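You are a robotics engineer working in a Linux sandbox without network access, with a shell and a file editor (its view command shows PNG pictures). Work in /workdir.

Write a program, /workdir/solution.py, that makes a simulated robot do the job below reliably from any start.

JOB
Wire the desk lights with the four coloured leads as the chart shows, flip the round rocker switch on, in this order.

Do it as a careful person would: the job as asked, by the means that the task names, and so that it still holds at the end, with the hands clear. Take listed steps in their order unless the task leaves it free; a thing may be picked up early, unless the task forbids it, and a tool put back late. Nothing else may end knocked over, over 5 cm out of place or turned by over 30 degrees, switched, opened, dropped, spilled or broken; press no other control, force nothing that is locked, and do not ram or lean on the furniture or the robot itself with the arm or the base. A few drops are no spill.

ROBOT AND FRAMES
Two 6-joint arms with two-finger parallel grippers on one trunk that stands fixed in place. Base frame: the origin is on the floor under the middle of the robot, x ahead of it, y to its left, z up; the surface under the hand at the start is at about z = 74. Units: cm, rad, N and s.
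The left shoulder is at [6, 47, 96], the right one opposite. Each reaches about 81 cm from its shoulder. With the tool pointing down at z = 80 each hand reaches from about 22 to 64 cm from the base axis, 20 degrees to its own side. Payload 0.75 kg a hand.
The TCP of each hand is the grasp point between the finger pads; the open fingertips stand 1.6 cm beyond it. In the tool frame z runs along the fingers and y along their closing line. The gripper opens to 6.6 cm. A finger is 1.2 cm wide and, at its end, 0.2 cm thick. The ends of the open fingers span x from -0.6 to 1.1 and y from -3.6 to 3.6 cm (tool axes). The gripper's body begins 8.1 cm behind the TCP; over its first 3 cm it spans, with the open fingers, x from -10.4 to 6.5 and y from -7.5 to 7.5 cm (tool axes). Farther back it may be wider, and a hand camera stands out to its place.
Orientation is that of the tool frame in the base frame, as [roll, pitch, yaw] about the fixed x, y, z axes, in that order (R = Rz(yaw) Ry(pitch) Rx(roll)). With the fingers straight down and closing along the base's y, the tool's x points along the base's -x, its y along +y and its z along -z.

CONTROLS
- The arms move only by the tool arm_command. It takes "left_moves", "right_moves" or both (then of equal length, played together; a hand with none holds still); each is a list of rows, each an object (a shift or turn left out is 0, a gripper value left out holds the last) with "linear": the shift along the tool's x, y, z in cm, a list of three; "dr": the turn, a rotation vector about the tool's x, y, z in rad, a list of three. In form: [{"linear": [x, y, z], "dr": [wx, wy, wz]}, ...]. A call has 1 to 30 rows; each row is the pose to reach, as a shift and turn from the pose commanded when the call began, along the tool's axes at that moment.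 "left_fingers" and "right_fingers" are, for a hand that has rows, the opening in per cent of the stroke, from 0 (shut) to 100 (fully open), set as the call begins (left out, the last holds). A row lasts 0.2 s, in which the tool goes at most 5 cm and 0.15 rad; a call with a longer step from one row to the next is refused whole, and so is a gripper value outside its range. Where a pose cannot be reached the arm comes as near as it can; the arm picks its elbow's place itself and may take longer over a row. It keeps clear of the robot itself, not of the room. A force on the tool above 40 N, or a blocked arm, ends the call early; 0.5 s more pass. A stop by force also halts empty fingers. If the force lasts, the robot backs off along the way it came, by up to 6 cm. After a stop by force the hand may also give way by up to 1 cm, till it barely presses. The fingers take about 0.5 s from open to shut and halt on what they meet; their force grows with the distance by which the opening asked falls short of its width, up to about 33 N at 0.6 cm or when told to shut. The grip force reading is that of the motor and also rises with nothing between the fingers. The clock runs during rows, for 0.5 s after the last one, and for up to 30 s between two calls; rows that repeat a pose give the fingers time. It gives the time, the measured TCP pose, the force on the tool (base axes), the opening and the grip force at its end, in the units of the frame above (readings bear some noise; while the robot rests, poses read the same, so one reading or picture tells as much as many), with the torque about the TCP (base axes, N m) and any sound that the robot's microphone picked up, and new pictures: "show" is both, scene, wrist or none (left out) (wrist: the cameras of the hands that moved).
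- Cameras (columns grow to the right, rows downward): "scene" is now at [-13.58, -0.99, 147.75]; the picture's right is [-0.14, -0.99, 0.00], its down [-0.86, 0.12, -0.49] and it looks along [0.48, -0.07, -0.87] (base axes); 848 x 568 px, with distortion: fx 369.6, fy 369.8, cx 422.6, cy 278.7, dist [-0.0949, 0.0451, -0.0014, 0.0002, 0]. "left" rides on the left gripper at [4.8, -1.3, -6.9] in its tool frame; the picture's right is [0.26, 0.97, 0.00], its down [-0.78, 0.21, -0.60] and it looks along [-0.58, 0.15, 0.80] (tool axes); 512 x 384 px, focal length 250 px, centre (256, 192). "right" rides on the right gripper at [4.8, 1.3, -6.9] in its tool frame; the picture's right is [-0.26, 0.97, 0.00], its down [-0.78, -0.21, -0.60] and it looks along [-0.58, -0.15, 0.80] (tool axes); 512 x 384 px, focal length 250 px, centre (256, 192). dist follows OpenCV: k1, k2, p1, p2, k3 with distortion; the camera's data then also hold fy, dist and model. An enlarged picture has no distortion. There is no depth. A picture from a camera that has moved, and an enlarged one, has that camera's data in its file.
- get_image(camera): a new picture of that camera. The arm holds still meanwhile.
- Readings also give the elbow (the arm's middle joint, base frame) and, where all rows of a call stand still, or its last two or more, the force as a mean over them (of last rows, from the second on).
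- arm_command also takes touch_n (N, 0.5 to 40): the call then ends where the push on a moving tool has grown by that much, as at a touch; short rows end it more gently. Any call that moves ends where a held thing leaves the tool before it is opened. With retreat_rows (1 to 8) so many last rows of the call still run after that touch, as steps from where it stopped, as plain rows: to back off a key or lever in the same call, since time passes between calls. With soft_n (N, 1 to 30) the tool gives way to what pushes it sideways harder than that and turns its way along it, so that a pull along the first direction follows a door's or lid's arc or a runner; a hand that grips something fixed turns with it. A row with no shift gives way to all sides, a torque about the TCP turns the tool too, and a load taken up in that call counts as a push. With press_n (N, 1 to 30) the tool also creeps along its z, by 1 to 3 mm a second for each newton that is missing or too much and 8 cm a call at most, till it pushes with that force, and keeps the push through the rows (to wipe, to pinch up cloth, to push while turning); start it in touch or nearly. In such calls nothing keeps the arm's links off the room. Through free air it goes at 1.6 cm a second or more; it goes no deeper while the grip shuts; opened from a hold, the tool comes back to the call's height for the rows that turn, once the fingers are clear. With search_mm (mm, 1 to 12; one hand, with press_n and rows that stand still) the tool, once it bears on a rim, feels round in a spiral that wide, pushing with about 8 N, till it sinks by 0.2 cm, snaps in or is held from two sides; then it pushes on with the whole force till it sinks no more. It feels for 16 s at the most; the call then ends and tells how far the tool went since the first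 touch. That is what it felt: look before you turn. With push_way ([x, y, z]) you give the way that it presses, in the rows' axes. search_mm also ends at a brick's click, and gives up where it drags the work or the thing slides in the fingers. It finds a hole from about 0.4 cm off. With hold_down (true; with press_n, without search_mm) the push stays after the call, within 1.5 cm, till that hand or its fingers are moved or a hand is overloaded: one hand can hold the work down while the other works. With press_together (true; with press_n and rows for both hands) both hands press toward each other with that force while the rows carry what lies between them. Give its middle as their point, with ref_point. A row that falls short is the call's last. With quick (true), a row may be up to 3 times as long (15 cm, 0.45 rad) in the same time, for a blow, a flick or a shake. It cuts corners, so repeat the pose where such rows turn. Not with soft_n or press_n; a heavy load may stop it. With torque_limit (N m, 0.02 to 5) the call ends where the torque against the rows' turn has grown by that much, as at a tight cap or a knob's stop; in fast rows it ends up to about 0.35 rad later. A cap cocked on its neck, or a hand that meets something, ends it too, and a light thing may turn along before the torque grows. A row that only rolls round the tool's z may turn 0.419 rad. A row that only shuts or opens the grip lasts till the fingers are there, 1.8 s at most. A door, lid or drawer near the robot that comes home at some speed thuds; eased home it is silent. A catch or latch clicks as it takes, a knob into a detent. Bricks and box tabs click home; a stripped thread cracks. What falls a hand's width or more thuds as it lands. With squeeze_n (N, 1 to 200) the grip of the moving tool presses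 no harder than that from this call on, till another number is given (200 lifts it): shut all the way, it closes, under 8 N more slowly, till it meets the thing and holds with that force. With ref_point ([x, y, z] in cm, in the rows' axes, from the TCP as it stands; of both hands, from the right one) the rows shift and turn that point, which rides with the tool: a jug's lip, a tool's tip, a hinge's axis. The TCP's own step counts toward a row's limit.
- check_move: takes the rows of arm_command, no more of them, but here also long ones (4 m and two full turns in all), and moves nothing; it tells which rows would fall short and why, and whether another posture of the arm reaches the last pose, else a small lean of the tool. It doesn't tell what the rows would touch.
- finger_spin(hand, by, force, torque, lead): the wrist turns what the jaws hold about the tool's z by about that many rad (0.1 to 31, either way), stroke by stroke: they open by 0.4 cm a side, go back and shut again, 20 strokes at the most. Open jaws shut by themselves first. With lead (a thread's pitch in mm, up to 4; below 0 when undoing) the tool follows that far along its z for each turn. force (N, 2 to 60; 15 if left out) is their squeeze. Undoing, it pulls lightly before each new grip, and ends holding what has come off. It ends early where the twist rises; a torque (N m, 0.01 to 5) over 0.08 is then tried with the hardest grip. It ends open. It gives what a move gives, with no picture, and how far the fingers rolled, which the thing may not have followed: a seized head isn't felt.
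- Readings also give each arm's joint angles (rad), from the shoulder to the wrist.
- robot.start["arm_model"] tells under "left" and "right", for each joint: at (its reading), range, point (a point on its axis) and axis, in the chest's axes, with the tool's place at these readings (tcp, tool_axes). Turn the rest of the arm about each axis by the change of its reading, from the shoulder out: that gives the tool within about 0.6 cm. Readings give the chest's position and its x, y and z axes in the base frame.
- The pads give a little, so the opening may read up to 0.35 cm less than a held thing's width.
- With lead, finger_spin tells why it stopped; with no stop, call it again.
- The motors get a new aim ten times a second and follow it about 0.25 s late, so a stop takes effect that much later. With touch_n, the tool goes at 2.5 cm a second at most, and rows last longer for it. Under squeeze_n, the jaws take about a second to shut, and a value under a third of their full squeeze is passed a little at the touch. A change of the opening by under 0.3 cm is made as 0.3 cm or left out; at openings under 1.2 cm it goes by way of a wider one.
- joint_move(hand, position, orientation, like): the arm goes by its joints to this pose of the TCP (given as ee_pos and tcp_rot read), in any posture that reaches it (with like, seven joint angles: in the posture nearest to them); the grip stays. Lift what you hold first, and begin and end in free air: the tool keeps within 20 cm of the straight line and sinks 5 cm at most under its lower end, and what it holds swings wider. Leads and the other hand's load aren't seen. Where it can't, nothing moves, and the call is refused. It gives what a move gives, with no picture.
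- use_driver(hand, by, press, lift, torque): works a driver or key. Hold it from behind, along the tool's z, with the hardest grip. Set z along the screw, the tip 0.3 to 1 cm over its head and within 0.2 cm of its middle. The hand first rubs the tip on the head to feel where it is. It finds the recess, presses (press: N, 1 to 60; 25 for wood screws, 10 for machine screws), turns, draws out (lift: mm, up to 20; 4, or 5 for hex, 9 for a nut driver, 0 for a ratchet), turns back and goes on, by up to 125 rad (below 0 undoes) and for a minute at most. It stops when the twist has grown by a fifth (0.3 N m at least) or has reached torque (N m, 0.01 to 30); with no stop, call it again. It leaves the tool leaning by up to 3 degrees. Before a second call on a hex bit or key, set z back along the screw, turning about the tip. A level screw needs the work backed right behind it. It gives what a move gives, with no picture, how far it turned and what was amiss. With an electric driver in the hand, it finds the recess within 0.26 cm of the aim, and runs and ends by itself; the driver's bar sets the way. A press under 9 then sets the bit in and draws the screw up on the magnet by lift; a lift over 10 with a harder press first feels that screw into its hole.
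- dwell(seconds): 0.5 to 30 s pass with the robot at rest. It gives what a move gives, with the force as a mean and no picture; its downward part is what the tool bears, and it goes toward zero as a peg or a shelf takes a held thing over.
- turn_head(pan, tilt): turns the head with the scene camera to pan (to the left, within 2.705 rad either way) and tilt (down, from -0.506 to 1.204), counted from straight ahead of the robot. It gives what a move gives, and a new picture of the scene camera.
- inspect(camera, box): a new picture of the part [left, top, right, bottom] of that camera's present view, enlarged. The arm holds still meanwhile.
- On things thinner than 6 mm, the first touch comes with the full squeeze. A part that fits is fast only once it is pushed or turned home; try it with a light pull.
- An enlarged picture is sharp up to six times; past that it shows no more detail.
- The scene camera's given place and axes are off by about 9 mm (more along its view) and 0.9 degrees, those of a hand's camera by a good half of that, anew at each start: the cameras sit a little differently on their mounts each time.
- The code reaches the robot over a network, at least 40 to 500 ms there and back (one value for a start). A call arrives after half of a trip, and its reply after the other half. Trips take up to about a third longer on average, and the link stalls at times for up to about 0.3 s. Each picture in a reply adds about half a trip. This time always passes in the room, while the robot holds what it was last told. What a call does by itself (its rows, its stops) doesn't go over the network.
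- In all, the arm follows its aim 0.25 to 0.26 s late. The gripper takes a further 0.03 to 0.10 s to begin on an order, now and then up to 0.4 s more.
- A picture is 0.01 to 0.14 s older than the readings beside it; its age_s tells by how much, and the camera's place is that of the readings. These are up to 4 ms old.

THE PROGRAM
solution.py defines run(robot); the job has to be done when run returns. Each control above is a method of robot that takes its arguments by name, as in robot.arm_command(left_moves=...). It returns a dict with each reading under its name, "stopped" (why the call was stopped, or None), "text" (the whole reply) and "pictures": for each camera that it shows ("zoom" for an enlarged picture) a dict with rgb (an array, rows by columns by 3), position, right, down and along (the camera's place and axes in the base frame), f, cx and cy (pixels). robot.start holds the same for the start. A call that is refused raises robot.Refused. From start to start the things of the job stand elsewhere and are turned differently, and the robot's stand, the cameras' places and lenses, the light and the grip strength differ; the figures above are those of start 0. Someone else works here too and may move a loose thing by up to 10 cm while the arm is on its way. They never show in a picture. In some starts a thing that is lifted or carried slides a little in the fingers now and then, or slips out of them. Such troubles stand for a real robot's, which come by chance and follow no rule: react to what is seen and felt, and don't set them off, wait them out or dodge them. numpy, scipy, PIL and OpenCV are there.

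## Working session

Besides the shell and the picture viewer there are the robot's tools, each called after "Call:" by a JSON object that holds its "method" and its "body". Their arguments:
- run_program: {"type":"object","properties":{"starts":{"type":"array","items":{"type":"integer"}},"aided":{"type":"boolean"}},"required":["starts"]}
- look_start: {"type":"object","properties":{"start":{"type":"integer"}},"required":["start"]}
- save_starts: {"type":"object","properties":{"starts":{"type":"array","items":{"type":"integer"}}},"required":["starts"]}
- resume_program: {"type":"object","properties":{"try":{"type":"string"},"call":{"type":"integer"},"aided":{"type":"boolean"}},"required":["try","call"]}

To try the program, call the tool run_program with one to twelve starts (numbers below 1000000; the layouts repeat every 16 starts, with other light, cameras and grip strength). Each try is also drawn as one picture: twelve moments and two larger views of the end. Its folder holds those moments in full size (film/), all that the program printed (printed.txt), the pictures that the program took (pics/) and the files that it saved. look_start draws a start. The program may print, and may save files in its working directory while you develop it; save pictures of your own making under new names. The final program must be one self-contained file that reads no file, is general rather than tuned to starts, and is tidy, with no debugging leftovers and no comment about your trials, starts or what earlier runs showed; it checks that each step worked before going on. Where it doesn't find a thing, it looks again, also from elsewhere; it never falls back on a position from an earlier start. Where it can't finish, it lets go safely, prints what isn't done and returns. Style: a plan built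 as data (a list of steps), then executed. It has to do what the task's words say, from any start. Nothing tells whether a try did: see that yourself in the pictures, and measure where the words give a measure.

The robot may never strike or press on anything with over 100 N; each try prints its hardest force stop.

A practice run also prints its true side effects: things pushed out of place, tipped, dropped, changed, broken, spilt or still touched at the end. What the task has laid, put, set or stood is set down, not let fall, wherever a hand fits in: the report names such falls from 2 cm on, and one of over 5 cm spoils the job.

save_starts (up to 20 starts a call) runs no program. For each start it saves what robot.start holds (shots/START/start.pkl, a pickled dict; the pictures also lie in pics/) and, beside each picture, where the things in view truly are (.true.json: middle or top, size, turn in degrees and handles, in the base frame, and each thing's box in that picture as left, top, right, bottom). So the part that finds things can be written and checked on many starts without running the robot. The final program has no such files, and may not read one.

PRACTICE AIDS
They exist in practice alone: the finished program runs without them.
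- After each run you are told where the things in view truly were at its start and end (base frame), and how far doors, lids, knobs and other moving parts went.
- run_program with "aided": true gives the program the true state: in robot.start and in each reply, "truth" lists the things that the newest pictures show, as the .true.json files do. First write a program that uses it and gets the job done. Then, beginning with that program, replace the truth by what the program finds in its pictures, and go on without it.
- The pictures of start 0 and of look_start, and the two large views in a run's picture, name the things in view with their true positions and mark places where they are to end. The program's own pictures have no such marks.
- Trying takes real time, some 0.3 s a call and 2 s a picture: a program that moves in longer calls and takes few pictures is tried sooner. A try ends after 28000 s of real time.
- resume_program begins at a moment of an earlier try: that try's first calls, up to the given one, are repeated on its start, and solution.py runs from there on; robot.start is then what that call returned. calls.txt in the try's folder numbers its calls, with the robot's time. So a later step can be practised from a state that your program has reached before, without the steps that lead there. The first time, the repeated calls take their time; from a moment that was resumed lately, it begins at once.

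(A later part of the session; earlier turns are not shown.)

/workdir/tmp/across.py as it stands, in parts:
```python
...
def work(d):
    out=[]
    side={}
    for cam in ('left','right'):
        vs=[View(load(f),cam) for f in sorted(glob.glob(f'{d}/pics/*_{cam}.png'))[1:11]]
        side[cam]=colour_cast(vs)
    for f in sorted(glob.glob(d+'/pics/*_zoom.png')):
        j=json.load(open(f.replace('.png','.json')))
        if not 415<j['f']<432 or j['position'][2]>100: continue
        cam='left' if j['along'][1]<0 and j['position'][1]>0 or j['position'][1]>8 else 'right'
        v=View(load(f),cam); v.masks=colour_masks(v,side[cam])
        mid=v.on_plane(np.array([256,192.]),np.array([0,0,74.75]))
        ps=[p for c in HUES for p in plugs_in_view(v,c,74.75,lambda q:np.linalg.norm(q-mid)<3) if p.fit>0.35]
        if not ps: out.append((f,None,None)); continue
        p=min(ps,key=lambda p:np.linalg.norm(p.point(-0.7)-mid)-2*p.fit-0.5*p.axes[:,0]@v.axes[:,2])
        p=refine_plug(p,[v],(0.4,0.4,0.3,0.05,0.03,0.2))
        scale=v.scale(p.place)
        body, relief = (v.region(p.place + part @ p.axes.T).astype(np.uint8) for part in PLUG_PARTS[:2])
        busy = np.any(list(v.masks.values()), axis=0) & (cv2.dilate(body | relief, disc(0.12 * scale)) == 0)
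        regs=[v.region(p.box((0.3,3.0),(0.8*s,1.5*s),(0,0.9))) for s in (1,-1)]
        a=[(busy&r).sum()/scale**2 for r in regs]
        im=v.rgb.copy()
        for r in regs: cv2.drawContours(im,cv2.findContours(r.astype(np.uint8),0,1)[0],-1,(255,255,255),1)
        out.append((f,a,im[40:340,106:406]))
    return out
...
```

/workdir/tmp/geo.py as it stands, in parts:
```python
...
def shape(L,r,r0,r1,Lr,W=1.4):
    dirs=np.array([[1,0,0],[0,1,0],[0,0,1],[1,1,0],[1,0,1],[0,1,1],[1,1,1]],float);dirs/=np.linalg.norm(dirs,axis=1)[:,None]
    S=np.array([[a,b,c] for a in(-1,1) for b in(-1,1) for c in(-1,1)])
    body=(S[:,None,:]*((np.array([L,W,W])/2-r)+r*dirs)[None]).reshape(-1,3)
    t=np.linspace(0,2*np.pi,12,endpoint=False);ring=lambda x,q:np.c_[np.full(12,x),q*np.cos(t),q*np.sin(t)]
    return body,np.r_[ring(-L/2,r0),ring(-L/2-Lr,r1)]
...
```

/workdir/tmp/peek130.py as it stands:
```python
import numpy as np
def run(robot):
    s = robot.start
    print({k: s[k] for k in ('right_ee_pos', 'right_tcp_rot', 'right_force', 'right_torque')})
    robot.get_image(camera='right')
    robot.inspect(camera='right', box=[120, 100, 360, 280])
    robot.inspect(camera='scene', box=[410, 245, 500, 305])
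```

Call:
{"method": "resume_program", "body": {"try": "039_start130", "call": 337}}

```text
start 130: the program ran to its end; ended at 653 s after 3 calls; force stops 0; side effects: lights rocker is still touched; picture: runs/040_start130/film.png
truly, at the start (base frame, cm): blue lead middle [31.7, -11.9, 74.3]; blue plug middle [44.3, -9.7, 74.7], turned -95.0 degrees; blue plug middle [43.8, -16.1, 74.7], turned -95.0 degrees; red lead middle [29.3, 8.0, 74.3]; red plug middle [42.1, 7.9, 74.7], turned -105.0 degrees; red plug middle [40.4, 1.7, 74.7], turned -105.0 degrees; green lead middle [28.6, -36.9, 74.3]; green plug middle [39.8, -30.7, 74.7], turned -76.0 degrees; green plug middle [41.3, -36.9, 74.7], turned -76.0 degrees; yellow lead middle [32.2, 34.3, 74.3]; yellow plug middle [44.4, 30.8, 74.7], turned -120.0 degrees; yellow plug middle [41.2, 25.3, 74.7], turned -120.0 degrees; round rocker switch middle [56.8, -3.5, 79.0], turned to -10.0 degrees (shut -10.0, open 10.0); wiring chart middle [70.1, 1.5, 87.3], turned -90.0 degrees
truly, at the end (base frame, cm): blue lead middle [39.0, 26.3, 75.2]; blue plug middle [51.5, 18.8, 76.4], turned 90.0 degrees; blue plug middle [51.4, 32.0, 76.4], turned 90.0 degrees; red lead middle [40.9, -24.0, 75.4]; red plug middle [51.5, -37.0, 76.4], turned 90.0 degrees; red plug middle [51.5, -6.7, 76.4], turned -90.0 degrees; green lead middle [39.8, -4.8, 75.4]; green plug middle [51.5, 9.2, 76.4], turned -89.0 degrees; green plug middle [51.4, -20.4, 76.4], turned -92.0 degrees; yellow lead middle [39.0, 7.8, 74.9]; yellow plug middle [51.5, 14.0, 76.4], turned -90.0 degrees; yellow plug middle [51.4, -0.3, 76.3], turned -90.0 degrees; round rocker switch middle [56.8, -3.5, 79.0], turned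 to -9.2 degrees (shut -10.0, open 10.0); wiring chart middle [70.1, 1.5, 87.3], turned -90.0 degrees; baluster middle [17.5, 78.7, 79.2], turned -90.0 degrees; hinge tub middle [64.5, 55.0, 77.4], turned -90.0 degrees
truly, parts that move: round rocker switch turns from -10 (shut) to 10 (open) degrees: -10 at the start, -10 to -9.2 on the way, -9.2 at the end
{'right_ee_pos': [55.49, -3.62, 81.3], 'right_tcp_rot': [-3.082, 0.646, -2.344], 'right_force': [-22.8, -19.9, 25.2], 'right_torque': [-0.12, 0.25, -0.02]}
```

```bash
cd /workdir && cp solution.py tmp/peek130.py && cp tmp/final_candidate_v7.py solution.py && ls -d runs/04* && ls runs/040_start130/pics | tail
```

```text
runs/040_start130
378_right.json
378_right.png
379_zoom.json
379_zoom.png
380_zoom.json
380_zoom.png
```

```bash
cd /workdir && python3 - <<'EOF'
import cv2,numpy as np
ims=[cv2.imread(f'runs/040_start130/pics/{n}.png') for n in ('378_right','379_zoom','380_zoom')]
cv2.imwrite('tmp/peek130.png',np.hstack([cv2.resize(i,(int(i.shape[1]*420/i.shape[0]),420)) for i in ims]))
EOF
sed -n '/def yielding/,/def push/p' src/c_arm.py
```

```text
    def yielding(self, force, tip):
        """How far each joint gives when a point of the tool pushes with a force.

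        Where the soft first joint can't do its share, the others make up for it by pushing a little aside."""
        def point(q):
            place, axes = self.forward(q)
            return (place + axes @ tip) / 100

        levers = np.array([point(self.joints() + d) - point(self.joints()) for d in 1e-4 * np.eye(6)]) / 1e-4
        aside, torque = np.cross(UP, unit(force)), levers[0] @ force
        if (excess := abs(torque) - MOST_YIELD * STIFFNESS[0]) > 0:
            force = force - math.copysign(excess, torque) / (levers[0] @ aside) * aside
        return levers @ force / STIFFNESS

    def push(self, poses, tip, way, forces, sound):
```

View /workdir/tmp/peek130.png

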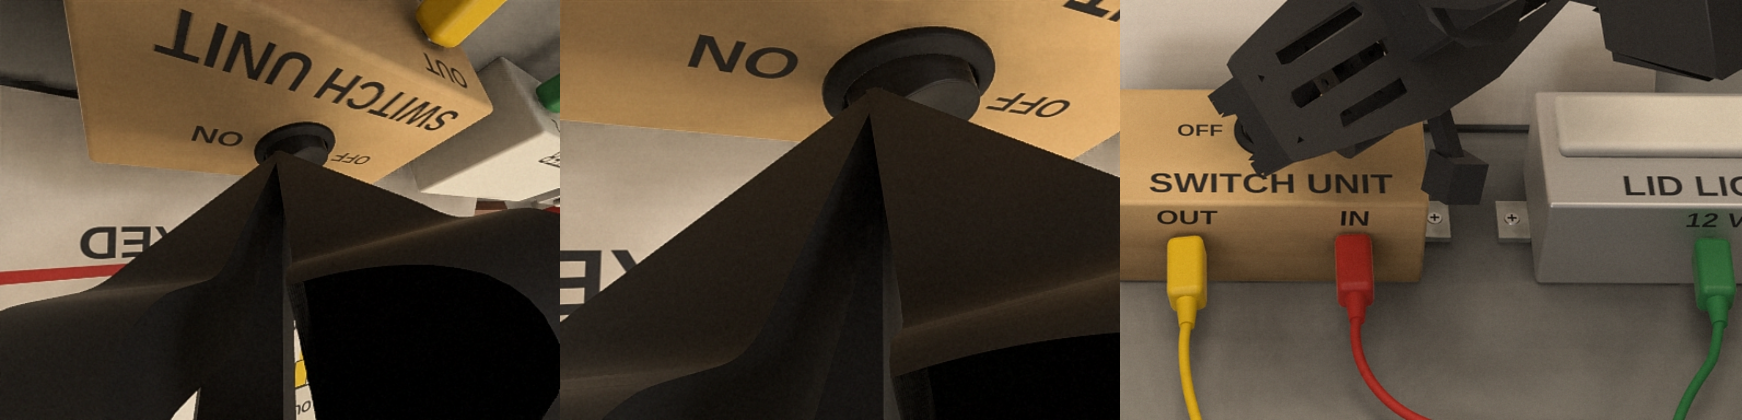

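```bash
cd /workdir && for f in $(grep -l "switch_on" runs/02*/log.txt runs/01[6-9]*/log.txt 2>/dev/null | tail -22); do echo "== $f $(awk '/switch_on/{p=1} p&&/yielding|push ->|STOP/{printf "%s | ", $0}' $f | sed 's/\[[0-9]*\] *//g; s/yielding//g; s/pose \[[^]]*\]//g; s/  */ /g' | cut -c1-330)"; done; grep -l "lamps did not" runs/*/printed.txt runs/*/log.txt 2>/dev/null
```

```text
== runs/025_start51/log.txt  6 after [-0.7, 1.2, 2.5] tip [52.02 0.74 79.77] | 12 after [-4.1, 4.2, 9.7] tip [52.04 0.73 79.65] | 18 after [5.5, -5.1, 4.3] tip [51.94 0.82 79.73] | 24 after [1.8, -0.5, 7.8] tip [51.96 0.93 79.65] | push -> True [-4.5, 4.6, 1.0] tip [51.86 0.51 79.57] | 
== runs/025_start52/log.txt  6 after [0.4, 0.4, 1.4] tip [57.46 -4.85 79.6 ] | push -> True [0.8, 0.7, 5.3] tip [57.39 -5.1 79.03] | 
== runs/025_start53/log.txt  6 after [-2.5, -2.2, 4.6] tip [56.97 -9.4 79.18] | push -> True [-5.6, -5.0, 6.8] tip [56.99 -9.62 78.82] | 
== runs/025_start55/log.txt  6 after [0.5, 0.3, 2.1] tip [56.17 -4.72 79.52] | 12 after [1.6, 1.7, 7.7] tip [56.16 -4.75 79.43] | push -> True [6.6, 4.5, -2.6] tip [55.87 -4.96 79.4 ] | 
== runs/025_start56/log.txt  6 after [-3.2, 2.5, 3.8] tip [51.42 0.63 79.63] | push -> True [-2.8, 0.9, 4.5] tip [51.36 0.56 79.45] | 
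== runs/025_start58/log.txt  6 after [-0.5, 1.6, 4.5] tip [51.99 0.64 79.23] | 12 after [-0.9, 0.9, 8.8] tip [51.95 0.66 79.17] | push -> True [-3.4, 3.4, 2.9] tip [51.84 0.49 79.13] | 
== runs/025_start60/log.txt  6 after [-1.2, 0.0, 2.2] tip [51.56 0.69 79.38] | 12 after [-0.8, -0.5, 8.4] tip [51.52 0.63 79.1 ] | 18 after [5.9, -5.7, 4.2] tip [51.19 0.99 79. ] | push -> True [-1.0, 2.1, 0.6] tip [51.1 0.24 79.04] | 
== runs/025_start62/log.txt  6 after [-0.4, -0.5, 2.2] tip [57.05 -9.16 79.49] | push -> True [-5.0, -4.7, 3.5] tip [56.99 -9.36 79.03] | 
== runs/025_start66/log.txt  6 after [0.6, -0.3, 2.5] tip [56.55 -4.61 79.89] | push -> True [-3.5, -4.7, 4.4] tip [56.56 -4.76 79.69] | 
== runs/025_start70/log.txt  6 after [-2.2, 0.5, 5.9] tip [51.48 0.8 79.67] | 12 after [-1.3, -1.3, 8.8] tip [51.46 0.85 79.64] | push -> True [-3.1, 1.5, 3.3] tip [51.41 0.63 79.49] | 
== runs/027_start104/log.txt  6 after [-0.3, -0.3, 3.0] tip [51.68 0.58 79.68] | push -> True [-3.0, 1.4, 2.6] tip [51.61 0.46 79.51] | 
== runs/028_start104/log.txt  6 after [-1.6, 2.0, 3.6] tip [51.75 0.61 79.61] | push -> True [-3.5, 2.4, 3.2] tip [51.72 0.47 79.48] | 
== runs/016_start0/log.txt  6 after [-2.4, 1.6, 3.3] tip [51.52 1.14 79.67] | 12 after [-0.4, -0.6, 6.9] tip [51.59 1.07 79.7 ] | push -> True [0.4, 1.1, 4.8] tip [51.52 1.03 79.58] | 
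== runs/016_start12/log.txt  6 after [0.8, -1.2, 2.8] tip [51.42 0.75 79.16] | 12 after [-1.4, 1.7, 9.5] tip [51.4 0.7 79.09] | 18 after [3.2, -2.5, 12.7] tip [51.45 0.75 79.09] | push -> True [-3.0, 2.8, 2.7] tip [51.28 0.67 79.05] | 
== runs/016_start14/log.txt  6 after [0.5, -0.5, 2.9] tip [56.45 -9.21 79.34] | push -> True [-4.1, -2.1, 4.3] tip [56.45 -9.4 79.08] | 
== runs/016_start7/log.txt  6 after [-2.7, -2.0, 5.2] tip [56.07 -5.06 79.64] | 12 after [-5.6, -3.8, 10.8] tip [56.04 -5.09 79.54] | push -> True [-6.2, -4.9, 3.4] tip [56.09 -5.19 79.31] | 
== runs/017_start1/log.txt  6 after [-3.7, -2.3, 4.0] tip [56.49 -9.6 79.54] | push -> True [-3.4, -2.4, 7.3] tip [56.43 -9.82 79.11] | 
== runs/017_start10/log.txt  6 after [-3.2, 2.5, 3.5] tip [51.73 0.62 79.42] | push -> True [-4.3, 4.0, 3.3] tip [51.69 0.47 79.2 ] | 
== runs/017_start3/log.txt  6 after [0.5, -0.8, 2.9] tip [52.16 0.75 80.01] | push -> True [-3.7, 2.1, 3.3] tip [51.99 0.73 79.74] | 
== runs/017_start4/log.txt  6 after [-2.5, -2.1, 2.9] tip [57.58 -5.02 79.33] | push -> True [-4.9, -4.3, 5.0] tip [57.58 -5.13 78.99] | 
== runs/017_start5/log.txt  6 after [-0.1, 0.1, 2.5] tip [57.03 -9.16 78.92] | push -> True [-2.9, -2.9, 7.1] tip [57.1 -9.33 78.7 ] | 
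== runs/017_start8/log.txt  6 after [-2.9, 4.0, 5.4] tip [51.66 1. 79.78] | 12 after [-4.4, 4.6, 13.7] tip [51.74 0.91 79.81] | 18 after [-1.0, 2.2, 16.8] tip [51.73 0.9 79.81] | 24 after [2.0, -2.1, 19.7] tip [51.73 0.9 79.81] | 30 after [1.2, -0.4, 23.8] tip [51.73 0.89 79.78] | push -> False [-2.7, 2.1, 3.9] tip [51.75 1. 79.77] | 6 after [-1.3, 1.3, 4
runs/013_start7/printed.txt
runs/017_start8/printed.txt
runs/039_start130/printed.txt
runs/013_start7/log.txt
runs/017_start8/log.txt
```

```bash
cd /workdir && cmp solution.py tmp/final_candidate_v7.py && cmp solution.py runs/039_start130/solution.py && echo "solution.py is the clean file of the last whole tries"
```

```text
solution.py is the clean file of the last whole tries
```

Call:
{"method": "run_program", "body": {"starts": [132,134,139,141,152,154,156,159], "aided": false}}

```text
start 132: the program ran to its end; ended at 748 s after 373 calls; force stops 0; side effects: none; picture: runs/041_start132/film.png
truly, at the start (base frame, cm): blue lead middle [33.6, -22.4, 74.3]; blue plug middle [42.3, -13.0, 74.7], turned -57.0 degrees; blue plug middle [45.7, -18.3, 74.7], turned -57.0 degrees; red lead middle [33.0, 7.0, 74.3]; red plug middle [45.7, 6.4, 74.7], turned -105.0 degrees; red plug middle [44.0, 0.3, 74.7], turned -106.0 degrees; green lead middle [27.2, -30.1, 74.3]; green plug middle [38.0, -22.7, 74.7], turned -68.0 degrees; green plug middle [39.8, -28.8, 74.7], turned -71.0 degrees; yellow lead middle [27.4, 17.7, 74.3]; yellow plug middle [39.9, 21.6, 74.7], turned -88.0 degrees; yellow plug middle [39.6, 15.0, 74.7], turned -82.0 degrees; round rocker switch middle [56.8, -3.5, 79.0], turned to -10.0 degrees (shut -10.0, open 10.0); wiring chart middle [70.7, 6.8, 87.3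], turned -91.0 degrees
truly, at the end (base frame, cm): blue lead middle [38.9, 24.8, 75.2]; blue plug middle [51.5, 18.8, 76.4], turned 90.0 degrees; blue plug middle [51.4, 32.0, 76.4], turned 90.0 degrees; red lead middle [40.7, -24.0, 75.5]; red plug middle [51.4, -37.0, 76.4], turned 89.0 degrees; red plug middle [51.5, -6.7, 76.4], turned -89.0 degrees; green lead middle [40.9, -3.2, 75.6]; green plug middle [51.4, -20.5, 76.4], turned -90.0 degrees; green plug middle [51.5, 9.2, 76.3], turned 89.0 degrees; yellow lead middle [43.0, 4.9, 77.1]; yellow plug middle [51.4, 14.0, 76.3], turned 91.0 degrees; yellow plug middle [51.4, -0.3, 76.4], turned -90.0 degrees; round rocker switch middle [56.8, -3.6, 79.0], turned to 10.0 degrees (shut -10.0, open 10.0); hinge tub middle [64.5, 55.0, 77.4], turned -90.0 degrees
truly, parts that move: round rocker switch turns from -10 (shut) to 10 (open) degrees: -10 at the start, -10 to 10 on the way, 10 at the end
The lights are wired and switched on.

start 134: the program ran to its end; ended at 628 s after 330 calls; force stops 0; side effects: none; picture: runs/041_start134/film.png
truly, at the start (base frame, cm): blue lead middle [29.0, -6.3, 74.4]; blue plug middle [42.0, -5.5, 74.7], turned -97.0 degrees; blue plug middle [40.5, -12.2, 74.7], turned -108.0 degrees; red lead middle [29.1, 19.8, 74.3]; red plug middle [41.6, 17.1, 74.7], turned -116.0 degrees; red plug middle [38.8, 11.4, 74.7], turned -116.0 degrees; green lead middle [28.7, -17.5, 74.3]; green plug middle [41.5, -18.2, 74.7], turned -108.0 degrees; green plug middle [39.5, -24.3, 74.7], turned -107.0 degrees; yellow lead middle [27.5, 36.9, 74.3]; yellow plug middle [39.8, 33.6, 74.7], turned -119.0 degrees; yellow plug middle [36.7, 28.0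, 74.7], turned -119.0 degrees; round rocker switch middle [51.8, 1.6, 79.0], turned to -10.0 degrees (shut -10.0, open 10.0); try square middle [67.6, 43.6, 74.7], turned -85.0 degrees; wiring chart middle [64.8, 4.9, 87.3], turned -90.0 degrees; hinge tub middle [59.5, 60.0, 77.4], turned -90.0 degrees
truly, at the end (base frame, cm): blue lead middle [34.3, 33.3, 76.4]; blue plug middle [46.4, 23.8, 76.4], turned -90.0 degrees; blue plug middle [46.4, 37.0, 76.4], turned 90.0 degrees; red lead middle [36.5, -17.8, 75.9]; red plug middle [46.5, -1.8, 76.4], turned -88.0 degrees; red plug middle [46.5, -32.0, 76.4], turned 90.0 degrees; green lead middle [36.0, 1.9, 75.4]; green plug middle [46.4, -15.5, 76.3], turned -91.0 degrees; green plug middle [46.5, 14.2, 76.5], turned 90.0 degrees; yellow lead middle [34.0, 12.6, 74.8]; yellow plug middle [46.5, 19.0, 76.4], turned -90.0 degrees; yellow plug middle [46.4, 4.7, 76.3], turned -90.0 degrees; round rocker switch middle [51.8, 1.4, 79.0], turned to 10.0 degrees (shut -10.0, open 10.0); hinge tub middle [59.5, 60.0, 77.4], turned -90.0 degrees; try square middle [67.6, 43.6, 74.7], turned -85.0 degrees
truly, parts that move: round rocker switch turns from -10 (shut) to 10 (open) degrees: -10 at the start, -10 to 10 on the way, 10 at the end
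The lights are wired and switched on.

start 139: the program ran to its end; ended at 692 s after 328 calls; force stops 1, the hardest at 40 N; side effects: none; picture: runs/041_start139/film.png
truly, at the start (base frame, cm): blue lead middle [28.4, -1.2, 74.4]; blue plug middle [41.3, -2.2, 74.7], turned -109.0 degrees; blue plug middle [39.1, -8.2, 74.7], turned -110.0 degrees; red lead middle [29.2, 12.4, 74.3]; red plug middle [41.9, 14.2, 74.7], turned -96.0 degrees; red plug middle [41.2, 7.8, 74.7], turned -96.0 degrees; green lead middle [32.4, -25.4, 74.3]; green plug middle [44.3, -20.9, 74.7], turned -84.0 degrees; green plug middle [45.0, -27.3, 74.7], turned -84.0 degrees; yellow lead middle [31.7, 42.8, 74.3]; yellow plug middle [43.7, 38.3, 74.7], turned -125.0 degrees; yellow plug middle [40.1, 33.1, 74.7], turned -125.0 degrees; round rocker switch middle [56.8, 1.5, 79.0], turned to -10.0 degrees (shut -10.0, open 10.0); wiring chart middle [70.2, 6.2, 87.3], turned -90.0 degrees
truly, at the end (base frame, cm): blue lead middle [39.0, 30.9, 74.9]; blue plug middle [51.5, 37.0, 76.4], turned -90.0 degrees; blue plug middle [51.5, 23.8, 76.5], turned -90.0 degrees; red lead middle [42.2, -18.9, 76.2]; red plug middle [51.5, -1.8, 76.4], turned -88.0 degrees; red plug middle [51.5, -32.0, 76.5], turned 90.0 degrees; green lead middle [40.7, 1.5, 75.6]; green plug middle [51.4, -15.5, 76.4], turned -91.0 degrees; green plug middle [51.4, 14.1, 76.4], turned 93.0 degrees; yellow lead middle [39.3, 9.6, 76.5]; yellow plug middle [51.5, 4.7, 76.5], turned 90.0 degrees; yellow plug middle [51.5, 19.0, 76.4], turned -90.0 degrees; round rocker switch middle [56.8, 1.4, 79.0], turned to 10.0 degrees (shut -10.0, open 10.0); hinge tub middle [64.5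, 60.0, 77.4], turned -90.0 degrees
truly, parts that move: round rocker switch turns from -10 (shut) to 10 (open) degrees: -10 at the start, -10 to 10 on the way, 10 at the end
The lights are wired and switched on.

start 141: the program ran to its end; ended at 742 s after 368 calls; force stops 0; side effects: none; picture: runs/041_start141/film.png
truly, at the start (base frame, cm): blue lead middle [29.7, 2.2, 74.4]; blue plug middle [41.8, -2.0, 74.8], turned -123.0 degrees; blue plug middle [38.4, -7.3, 74.7], turned -123.0 degrees; red lead middle [31.8, 5.6, 74.3]; red plug middle [44.1, 8.8, 74.7], turned -90.0 degrees; red plug middle [44.3, 2.4, 74.7], turned -90.0 degrees; green lead middle [31.7, -24.9, 74.3]; green plug middle [41.8, -17.0, 74.7], turned -66.0 degrees; green plug middle [44.3, -22.9, 74.7], turned -66.0 degrees; yellow lead middle [33.1, 18.4, 74.3]; yellow plug middle [43.0, 26.6, 74.7], turned -65.0 degrees; yellow plug middle [45.7, 20.8, 74.7], turned -65.0 degrees; round rocker switch middle [56.8, 1.6, 79.0], turned to -10.0 degrees (shut -10.0, open 10.0); wiring chart middle [70.4, 2.1, 87.3], turned -91.0 degrees
truly, at the end (base frame, cm): blue lead middle [38.9, 30.1, 74.9]; blue plug middle [51.4, 37.0, 76.4], turned -90.0 degrees; blue plug middle [51.4, 23.8, 76.4], turned -91.0 degrees; red lead middle [40.7, -19.0, 75.0]; red plug middle [51.5, -32.0, 76.4], turned 89.0 degrees; red plug middle [51.4, -1.7, 76.4], turned -89.0 degrees; green lead middle [40.1, -1.0, 75.2]; green plug middle [51.4, 14.2, 76.4], turned -90.0 degrees; green plug middle [51.5, -15.5, 76.4], turned -91.0 degrees; yellow lead middle [39.2, 10.2, 76.6]; yellow plug middle [51.5, 4.7, 76.4], turned 89.0 degrees; yellow plug middle [51.4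, 19.0, 76.4], turned -90.0 degrees; round rocker switch middle [56.8, 1.4, 79.0], turned to 10.0 degrees (shut -10.0, open 10.0); hinge tub middle [64.5, 60.0, 77.4], turned -90.0 degrees
truly, parts that move: round rocker switch turns from -10 (shut) to 10 (open) degrees: -10 at the start, -10 to 10 on the way, 10 at the end
The lights are wired and switched on.

start 152: the program ran to its end; ended at 623 s after 333 calls; force stops 0; side effects: none; picture: runs/041_start152/film.png
truly, at the start (base frame, cm): blue lead middle [29.2, -3.3, 74.5]; blue plug middle [42.6, -3.5, 74.7], turned -101.0 degrees; blue plug middle [40.0, -9.1, 74.7], turned -108.0 degrees; red lead middle [30.4, 7.3, 74.3]; red plug middle [42.4, 12.2, 74.7], turned -85.0 degrees; red plug middle [42.8, 5.8, 74.7], turned -85.0 degrees; green lead middle [29.8, -16.6, 74.3]; green plug middle [42.5, -17.4, 74.7], turned -108.0 degrees; green plug middle [40.6, -23.4, 74.7], turned -108.0 degrees; yellow lead middle [31.1, 21.4, 74.4]; yellow plug middle [43.6, 23.9, 74.7], turned -91.0 degrees; yellow plug middle [43.5, 17.8, 74.7], turned -94.0 degrees; round rocker switch middle [51.8, 1.5, 79.0], turned to -10.0 degrees (shut -10.0, open 10.0); wiring chart middle [65.1, 6.5, 87.3], turned -90.0 degrees
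truly, at the end (base frame, cm): blue lead middle [34.1, 32.1, 76.8]; blue plug middle [46.4, 23.8, 76.5], turned -90.0 degrees; blue plug middle [46.4, 36.9, 76.4], turned 91.0 degrees; red lead middle [37.0, -18.1, 77.0]; red plug middle [46.5, -32.0, 76.4], turned -91.0 degrees; red plug middle [46.4, -1.7, 76.4], turned -89.0 degrees; green lead middle [35.1, -1.1, 75.0]; green plug middle [46.4, 14.2, 76.4], turned -89.0 degrees; green plug middle [46.5, -15.5, 76.4], turned -90.0 degrees; yellow lead middle [34.1, 9.9, 76.4]; yellow plug middle [46.5, 4.7, 76.4], turned 90.0 degrees; yellow plug middle [46.5, 19.0, 76.4], turned -90.0 degrees; round rocker switch middle [51.8, 1.4, 79.0], turned to 10.0 degrees (shut -10.0, open 10.0); hinge tub middle [59.5, 60.0, 77.4], turned -90.0 degrees; try square middle [67.6, 43.6, 74.7], turned -85.0 degrees
truly, parts that move: round rocker switch turns from -10 (shut) to 10 (open) degrees: -10 at the start, -10 to 10 on the way, 10 at the end
The lights are wired and switched on.

start 154: the program ran to its end; ended at 823 s after 382 calls; force stops 0; side effects: none; picture: runs/041_start154/film.png
truly, at the start (base frame, cm): blue lead middle [27.5, -4.1, 74.3]; blue plug middle [37.9, 3.3, 74.7], turned -69.0 degrees; blue plug middle [40.2, -2.7, 74.7], turned -69.0 degrees; red lead middle [30.8, 4.0, 74.6]; red plug middle [40.1, 14.0, 74.7], turned -56.0 degrees; red plug middle [43.7, 8.6, 74.7], turned -56.0 degrees; green lead middle [29.0, -32.1, 74.3]; green plug middle [39.1, -24.3, 74.7], turned -67.0 degrees; green plug middle [41.6, -30.2, 74.7], turned -67.0 degrees; yellow lead middle [26.1, 21.9, 74.3]; yellow plug middle [37.3, 28.1, 74.7], turned -75.0 degrees; yellow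 plug middle [38.9, 21.9, 74.7], turned -75.0 degrees; round rocker switch middle [51.8, 1.6, 79.0], turned to -10.0 degrees (shut -10.0, open 10.0); wiring chart middle [65.2, 3.0, 87.3], turned -89.0 degrees
truly, at the end (base frame, cm): blue lead middle [34.0, 31.5, 74.8]; blue plug middle [46.4, 37.0, 76.4], turned -90.0 degrees; blue plug middle [46.4, 23.8, 76.4], turned -90.0 degrees; red lead middle [35.2, -17.8, 75.5]; red plug middle [46.5, -32.0, 76.5], turned 89.0 degrees; red plug middle [46.4, -1.7, 76.4], turned -89.0 degrees; green lead middle [35.8, 1.7, 75.5]; green plug middle [46.4, -15.5, 76.5], turned -90.0 degrees; green plug middle [46.4, 14.2, 76.4], turned 90.0 degrees; yellow lead middle [34.0, 12.5, 74.8]; yellow plug middle [46.4, 19.0, 76.4], turned -90.0 degrees; yellow plug middle [46.5, 4.7, 76.5], turned -90.0 degrees; round rocker switch middle [51.8, 1.4, 79.0], turned to 10.0 degrees (shut -10.0, open 10.0); hinge tub middle [59.5, 60.0, 77.4], turned -90.0 degrees; try square middle [67.6, 43.6, 74.7], turned -85.0 degrees
truly, parts that move: round rocker switch turns from -10 (shut) to 10 (open) degrees: -10 at the start, -10 to 10 on the way, 10 at the end
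The lights are wired and switched on.

start 156: the program ran to its end; ended at 691 s after 355 calls; force stops 0; side effects: none; picture: runs/041_start156/film.png
truly, at the start (base frame, cm): blue lead middle [31.3, -19.4, 74.3]; blue plug middle [39.3, -9.4, 74.7], turned -52.0 degrees; blue plug middle [43.1, -14.5, 74.7], turned -53.0 degrees; red lead middle [26.6, 20.4, 74.4]; red plug middle [38.0, 15.8, 74.7], turned -126.0 degrees; red plug middle [35.9, 11.5, 74.7], turned -123.0 degrees; green lead middle [31.3, -16.0, 74.4]; green plug middle [43.3, -20.0, 74.8], turned -121.0 degrees; green plug middle [40.2, -25.5, 74.7], turned -130.0 degrees; yellow lead middle [26.7, 19.6, 74.4]; yellow plug middle [35.5, 28.7, 74.7], turned -58.0 degrees; yellow plug middle [38.9, 23.3, 74.7], turned -55.0 degrees; round rocker switch middle [51.8, 1.6, 79.0], turned to -10.0 degrees (shut -10.0, open 10.0); wiring chart middle [65.1, 6.5, 87.3], turned -90.0 degrees; try square middle [67.6, 43.6, 74.7], turned -85.0 degrees
truly, at the end (base frame, cm): blue lead middle [33.9, 28.4, 75.9]; blue plug middle [46.4, 23.8, 76.3], turned 90.0 degrees; blue plug middle [46.5, 37.0, 76.4], turned -89.0 degrees; red lead middle [35.5, -18.7, 75.2]; red plug middle [46.5, -32.0, 76.4], turned 89.0 degrees; red plug middle [46.4, -1.7, 76.4], turned -90.0 degrees; green lead middle [35.2, -1.1, 75.3]; green plug middle [46.5, 14.2, 76.4], turned -90.0 degrees; green plug middle [46.5, -15.5, 76.4], turned -90.0 degrees; yellow lead middle [33.9, 12.9, 74.9]; yellow plug middle [46.5, 19.0, 76.4], turned -90.0 degrees; yellow plug middle [46.4, 4.7, 76.3], turned -90.0 degrees; round rocker switch middle [51.8, 1.4, 79.0], turned to 10.0 degrees (shut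 -10.0, open 10.0); hinge tub middle [59.5, 60.0, 77.4], turned -90.0 degrees; try square middle [67.6, 43.6, 74.7], turned -85.0 degrees
truly, parts that move: round rocker switch turns from -10 (shut) to 10 (open) degrees: -10 at the start, -10 to 10 on the way, 10 at the end
The lights are wired and switched on.

start 159: the program ran to its end; ended at 653 s after 322 calls; force stops 0; side effects: none; picture: runs/041_start159/film.png
truly, at the start (base frame, cm): blue lead middle [35.2, 6.5, 74.3]; blue plug middle [47.9, 5.3, 74.7], turned -109.0 degrees; blue plug middle [45.8, -0.7, 74.7], turned -109.0 degrees; red lead middle [35.3, 16.3, 74.5]; red plug middle [48.1, 18.1, 74.8], turned -97.0 degrees; red plug middle [47.0, 11.8, 74.7], turned -97.0 degrees; green lead middle [25.6, -29.0, 74.2]; green plug middle [38.1, -26.6, 74.7], turned -94.0 degrees; green plug middle [37.7, -33.0, 74.7], turned -94.0 degrees; yellow lead middle [34.9, 23.0, 74.4]; yellow plug middle [44.8, 31.4, 74.7], turned -67.0 degrees; yellow plug middle [47.3, 25.5, 74.7], turned -67.0 degrees; round rocker switch middle [56.8, 1.5, 79.0], turned to -10.0 degrees (shut -10.0, open 10.0)
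truly, at the end (base frame, cm): blue lead middle [42.7, 25.2, 75.5]; blue plug middle [51.5, 23.8, 76.4], turned -61.0 degrees; blue plug middle [51.4, 37.0, 76.4], turned -89.0 degrees; red lead middle [41.9, -17.3, 77.2]; red plug middle [51.5, -32.0, 76.4], turned -90.0 degrees; red plug middle [51.5, -1.7, 76.4], turned -89.0 degrees; green lead middle [40.8, 1.6, 75.8]; green plug middle [51.4, -15.5, 76.4], turned -90.0 degrees; green plug middle [51.5, 14.2, 76.4], turned 90.0 degrees; yellow lead middle [38.9, 12.5, 75.1]; yellow plug middle [51.4, 19.0, 76.4], turned -90.0 degrees; yellow plug middle [51.5, 4.7, 76.5], turned -90.0 degrees; round rocker switch middle [56.8, 1.4, 79.0], turned to 10.0 degrees (shut -10.0, open 10.0); hinge tub middle [64.5, 60.0, 77.4], turned -90.0 degrees
truly, parts that move: round rocker switch turns from -10 (shut) to 10 (open) degrees: -10 at the start, -10 to 10 on the way, 10 at the end
The lights are wired and switched on.
```

```bash
cd /workdir && python3 - <<'EOF'
import glob,cv2,numpy as np,os
ims=[]
for d in sorted(glob.glob('runs/041_start*')):
    z=sorted(glob.glob(d+'/pics/*_zoom.png'),key=lambda p:int(os.path.basename(p).split('_')[0]))
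    im=cv2.imread(z[-1]); h,w=im.shape[:2]
    im=im[int(h*.36):int(h*.9)]
    im=cv2.resize(im,(700,int(im.shape[0]*700/w)),interpolation=cv2.INTER_AREA)
    cv2.putText(im,d[-3:],(5,20),0,0.7,(0,0,0),2); ims.append(im)
H=min(i.shape[0] for i in ims)
cv2.imwrite('tmp/end041.png',np.vstack([np.hstack([i[:H] for i in ims[k:k+2]]) for k in range(0,8,2)]))
EOF
cmp solution.py runs/041_start159/solution.py && echo same; grep -H . runs/039_*/printed.txt runs/041_*/printed.txt | grep -v "wired and switched on" | cut -c1-170
```

```text
same
runs/039_start129/printed.txt:Trying to wire the green lead: the green plug sits askew in the fingers
runs/039_start130/printed.txt:The push ended early: stopped in row 2 (right hand): the force on the tool passed its limit at 56 N (the readings are from after the stop); 
runs/039_start130/printed.txt:Trying to flip the rocker switch on: the lamps did not light up
runs/039_start138/printed.txt:Trying to wire the red lead: the fingers did not close on the red plug alone
runs/039_start138/printed.txt:Trying to wire the red lead: the fingers did not close on the red plug alone
runs/039_start138/printed.txt:Trying to wire the red lead: the fingers did not close on the red plug alone
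runs/039_start138/printed.txt:Trying to wire the red lead: the fingers did not close on the red plug alone
runs/039_start140/printed.txt:Trying to wire the red lead: the red plug does not lie as it seemed
runs/039_start140/printed.txt:Trying to wire the red lead: the red plug does not lie as it seemed
runs/039_start140/printed.txt:The push ended early: stopped in row 3 (left hand): the force on the tool passed its limit at 40 N (the readings are from after the stop); t
runs/039_start140/printed.txt:Trying to wire the yellow lead: stopped in row 20 (left hand): the force on the tool changed by as much as was asked; the commanded pose now
```

View /workdir/tmp/end041.png

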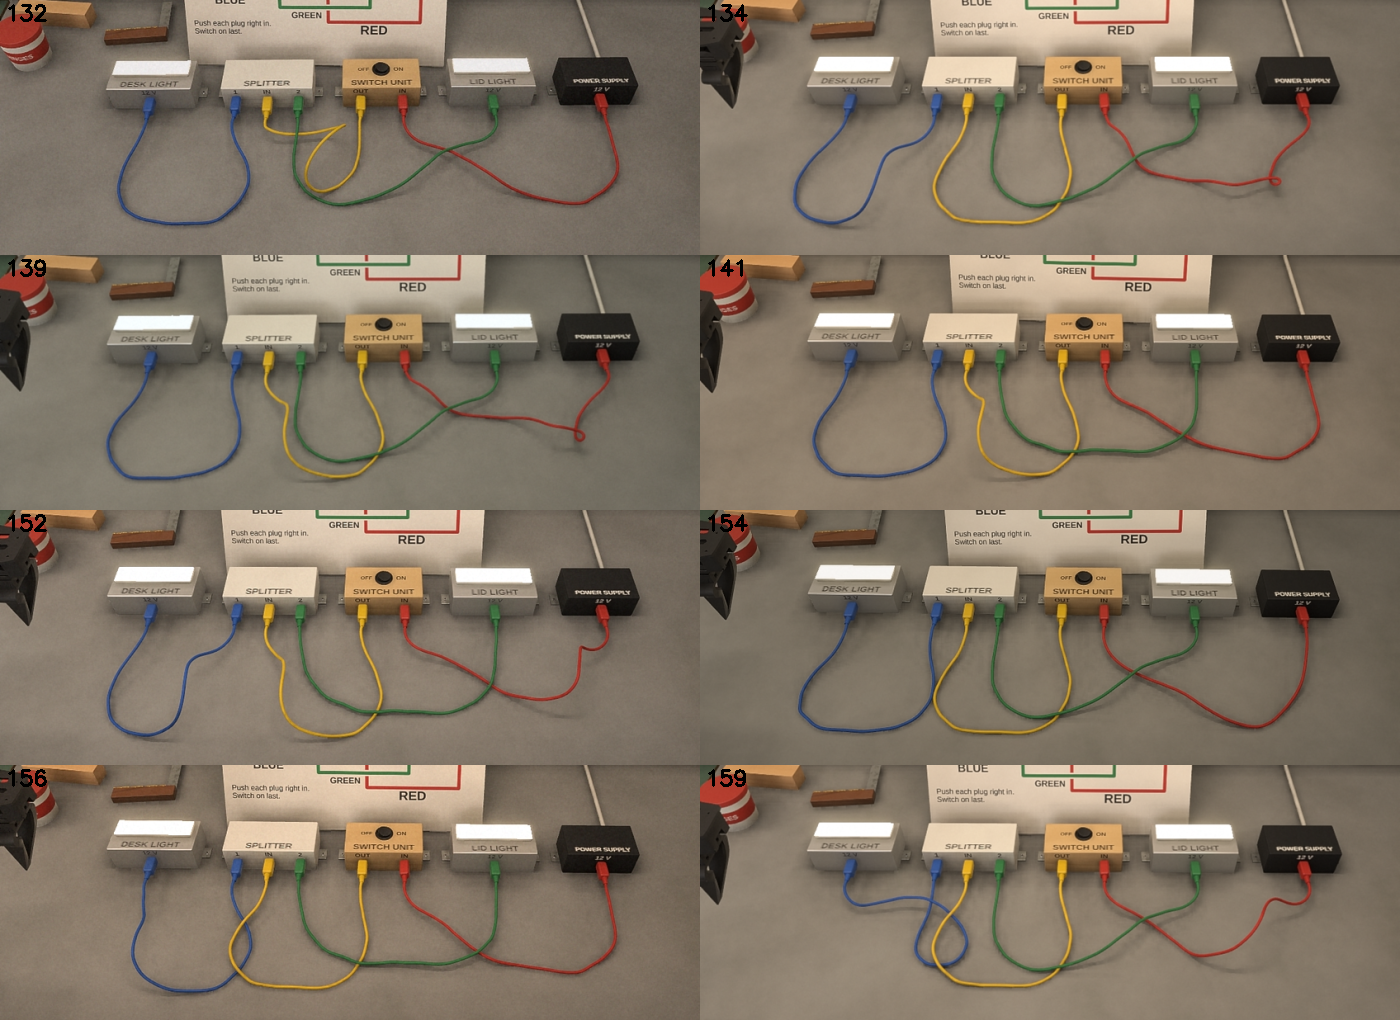

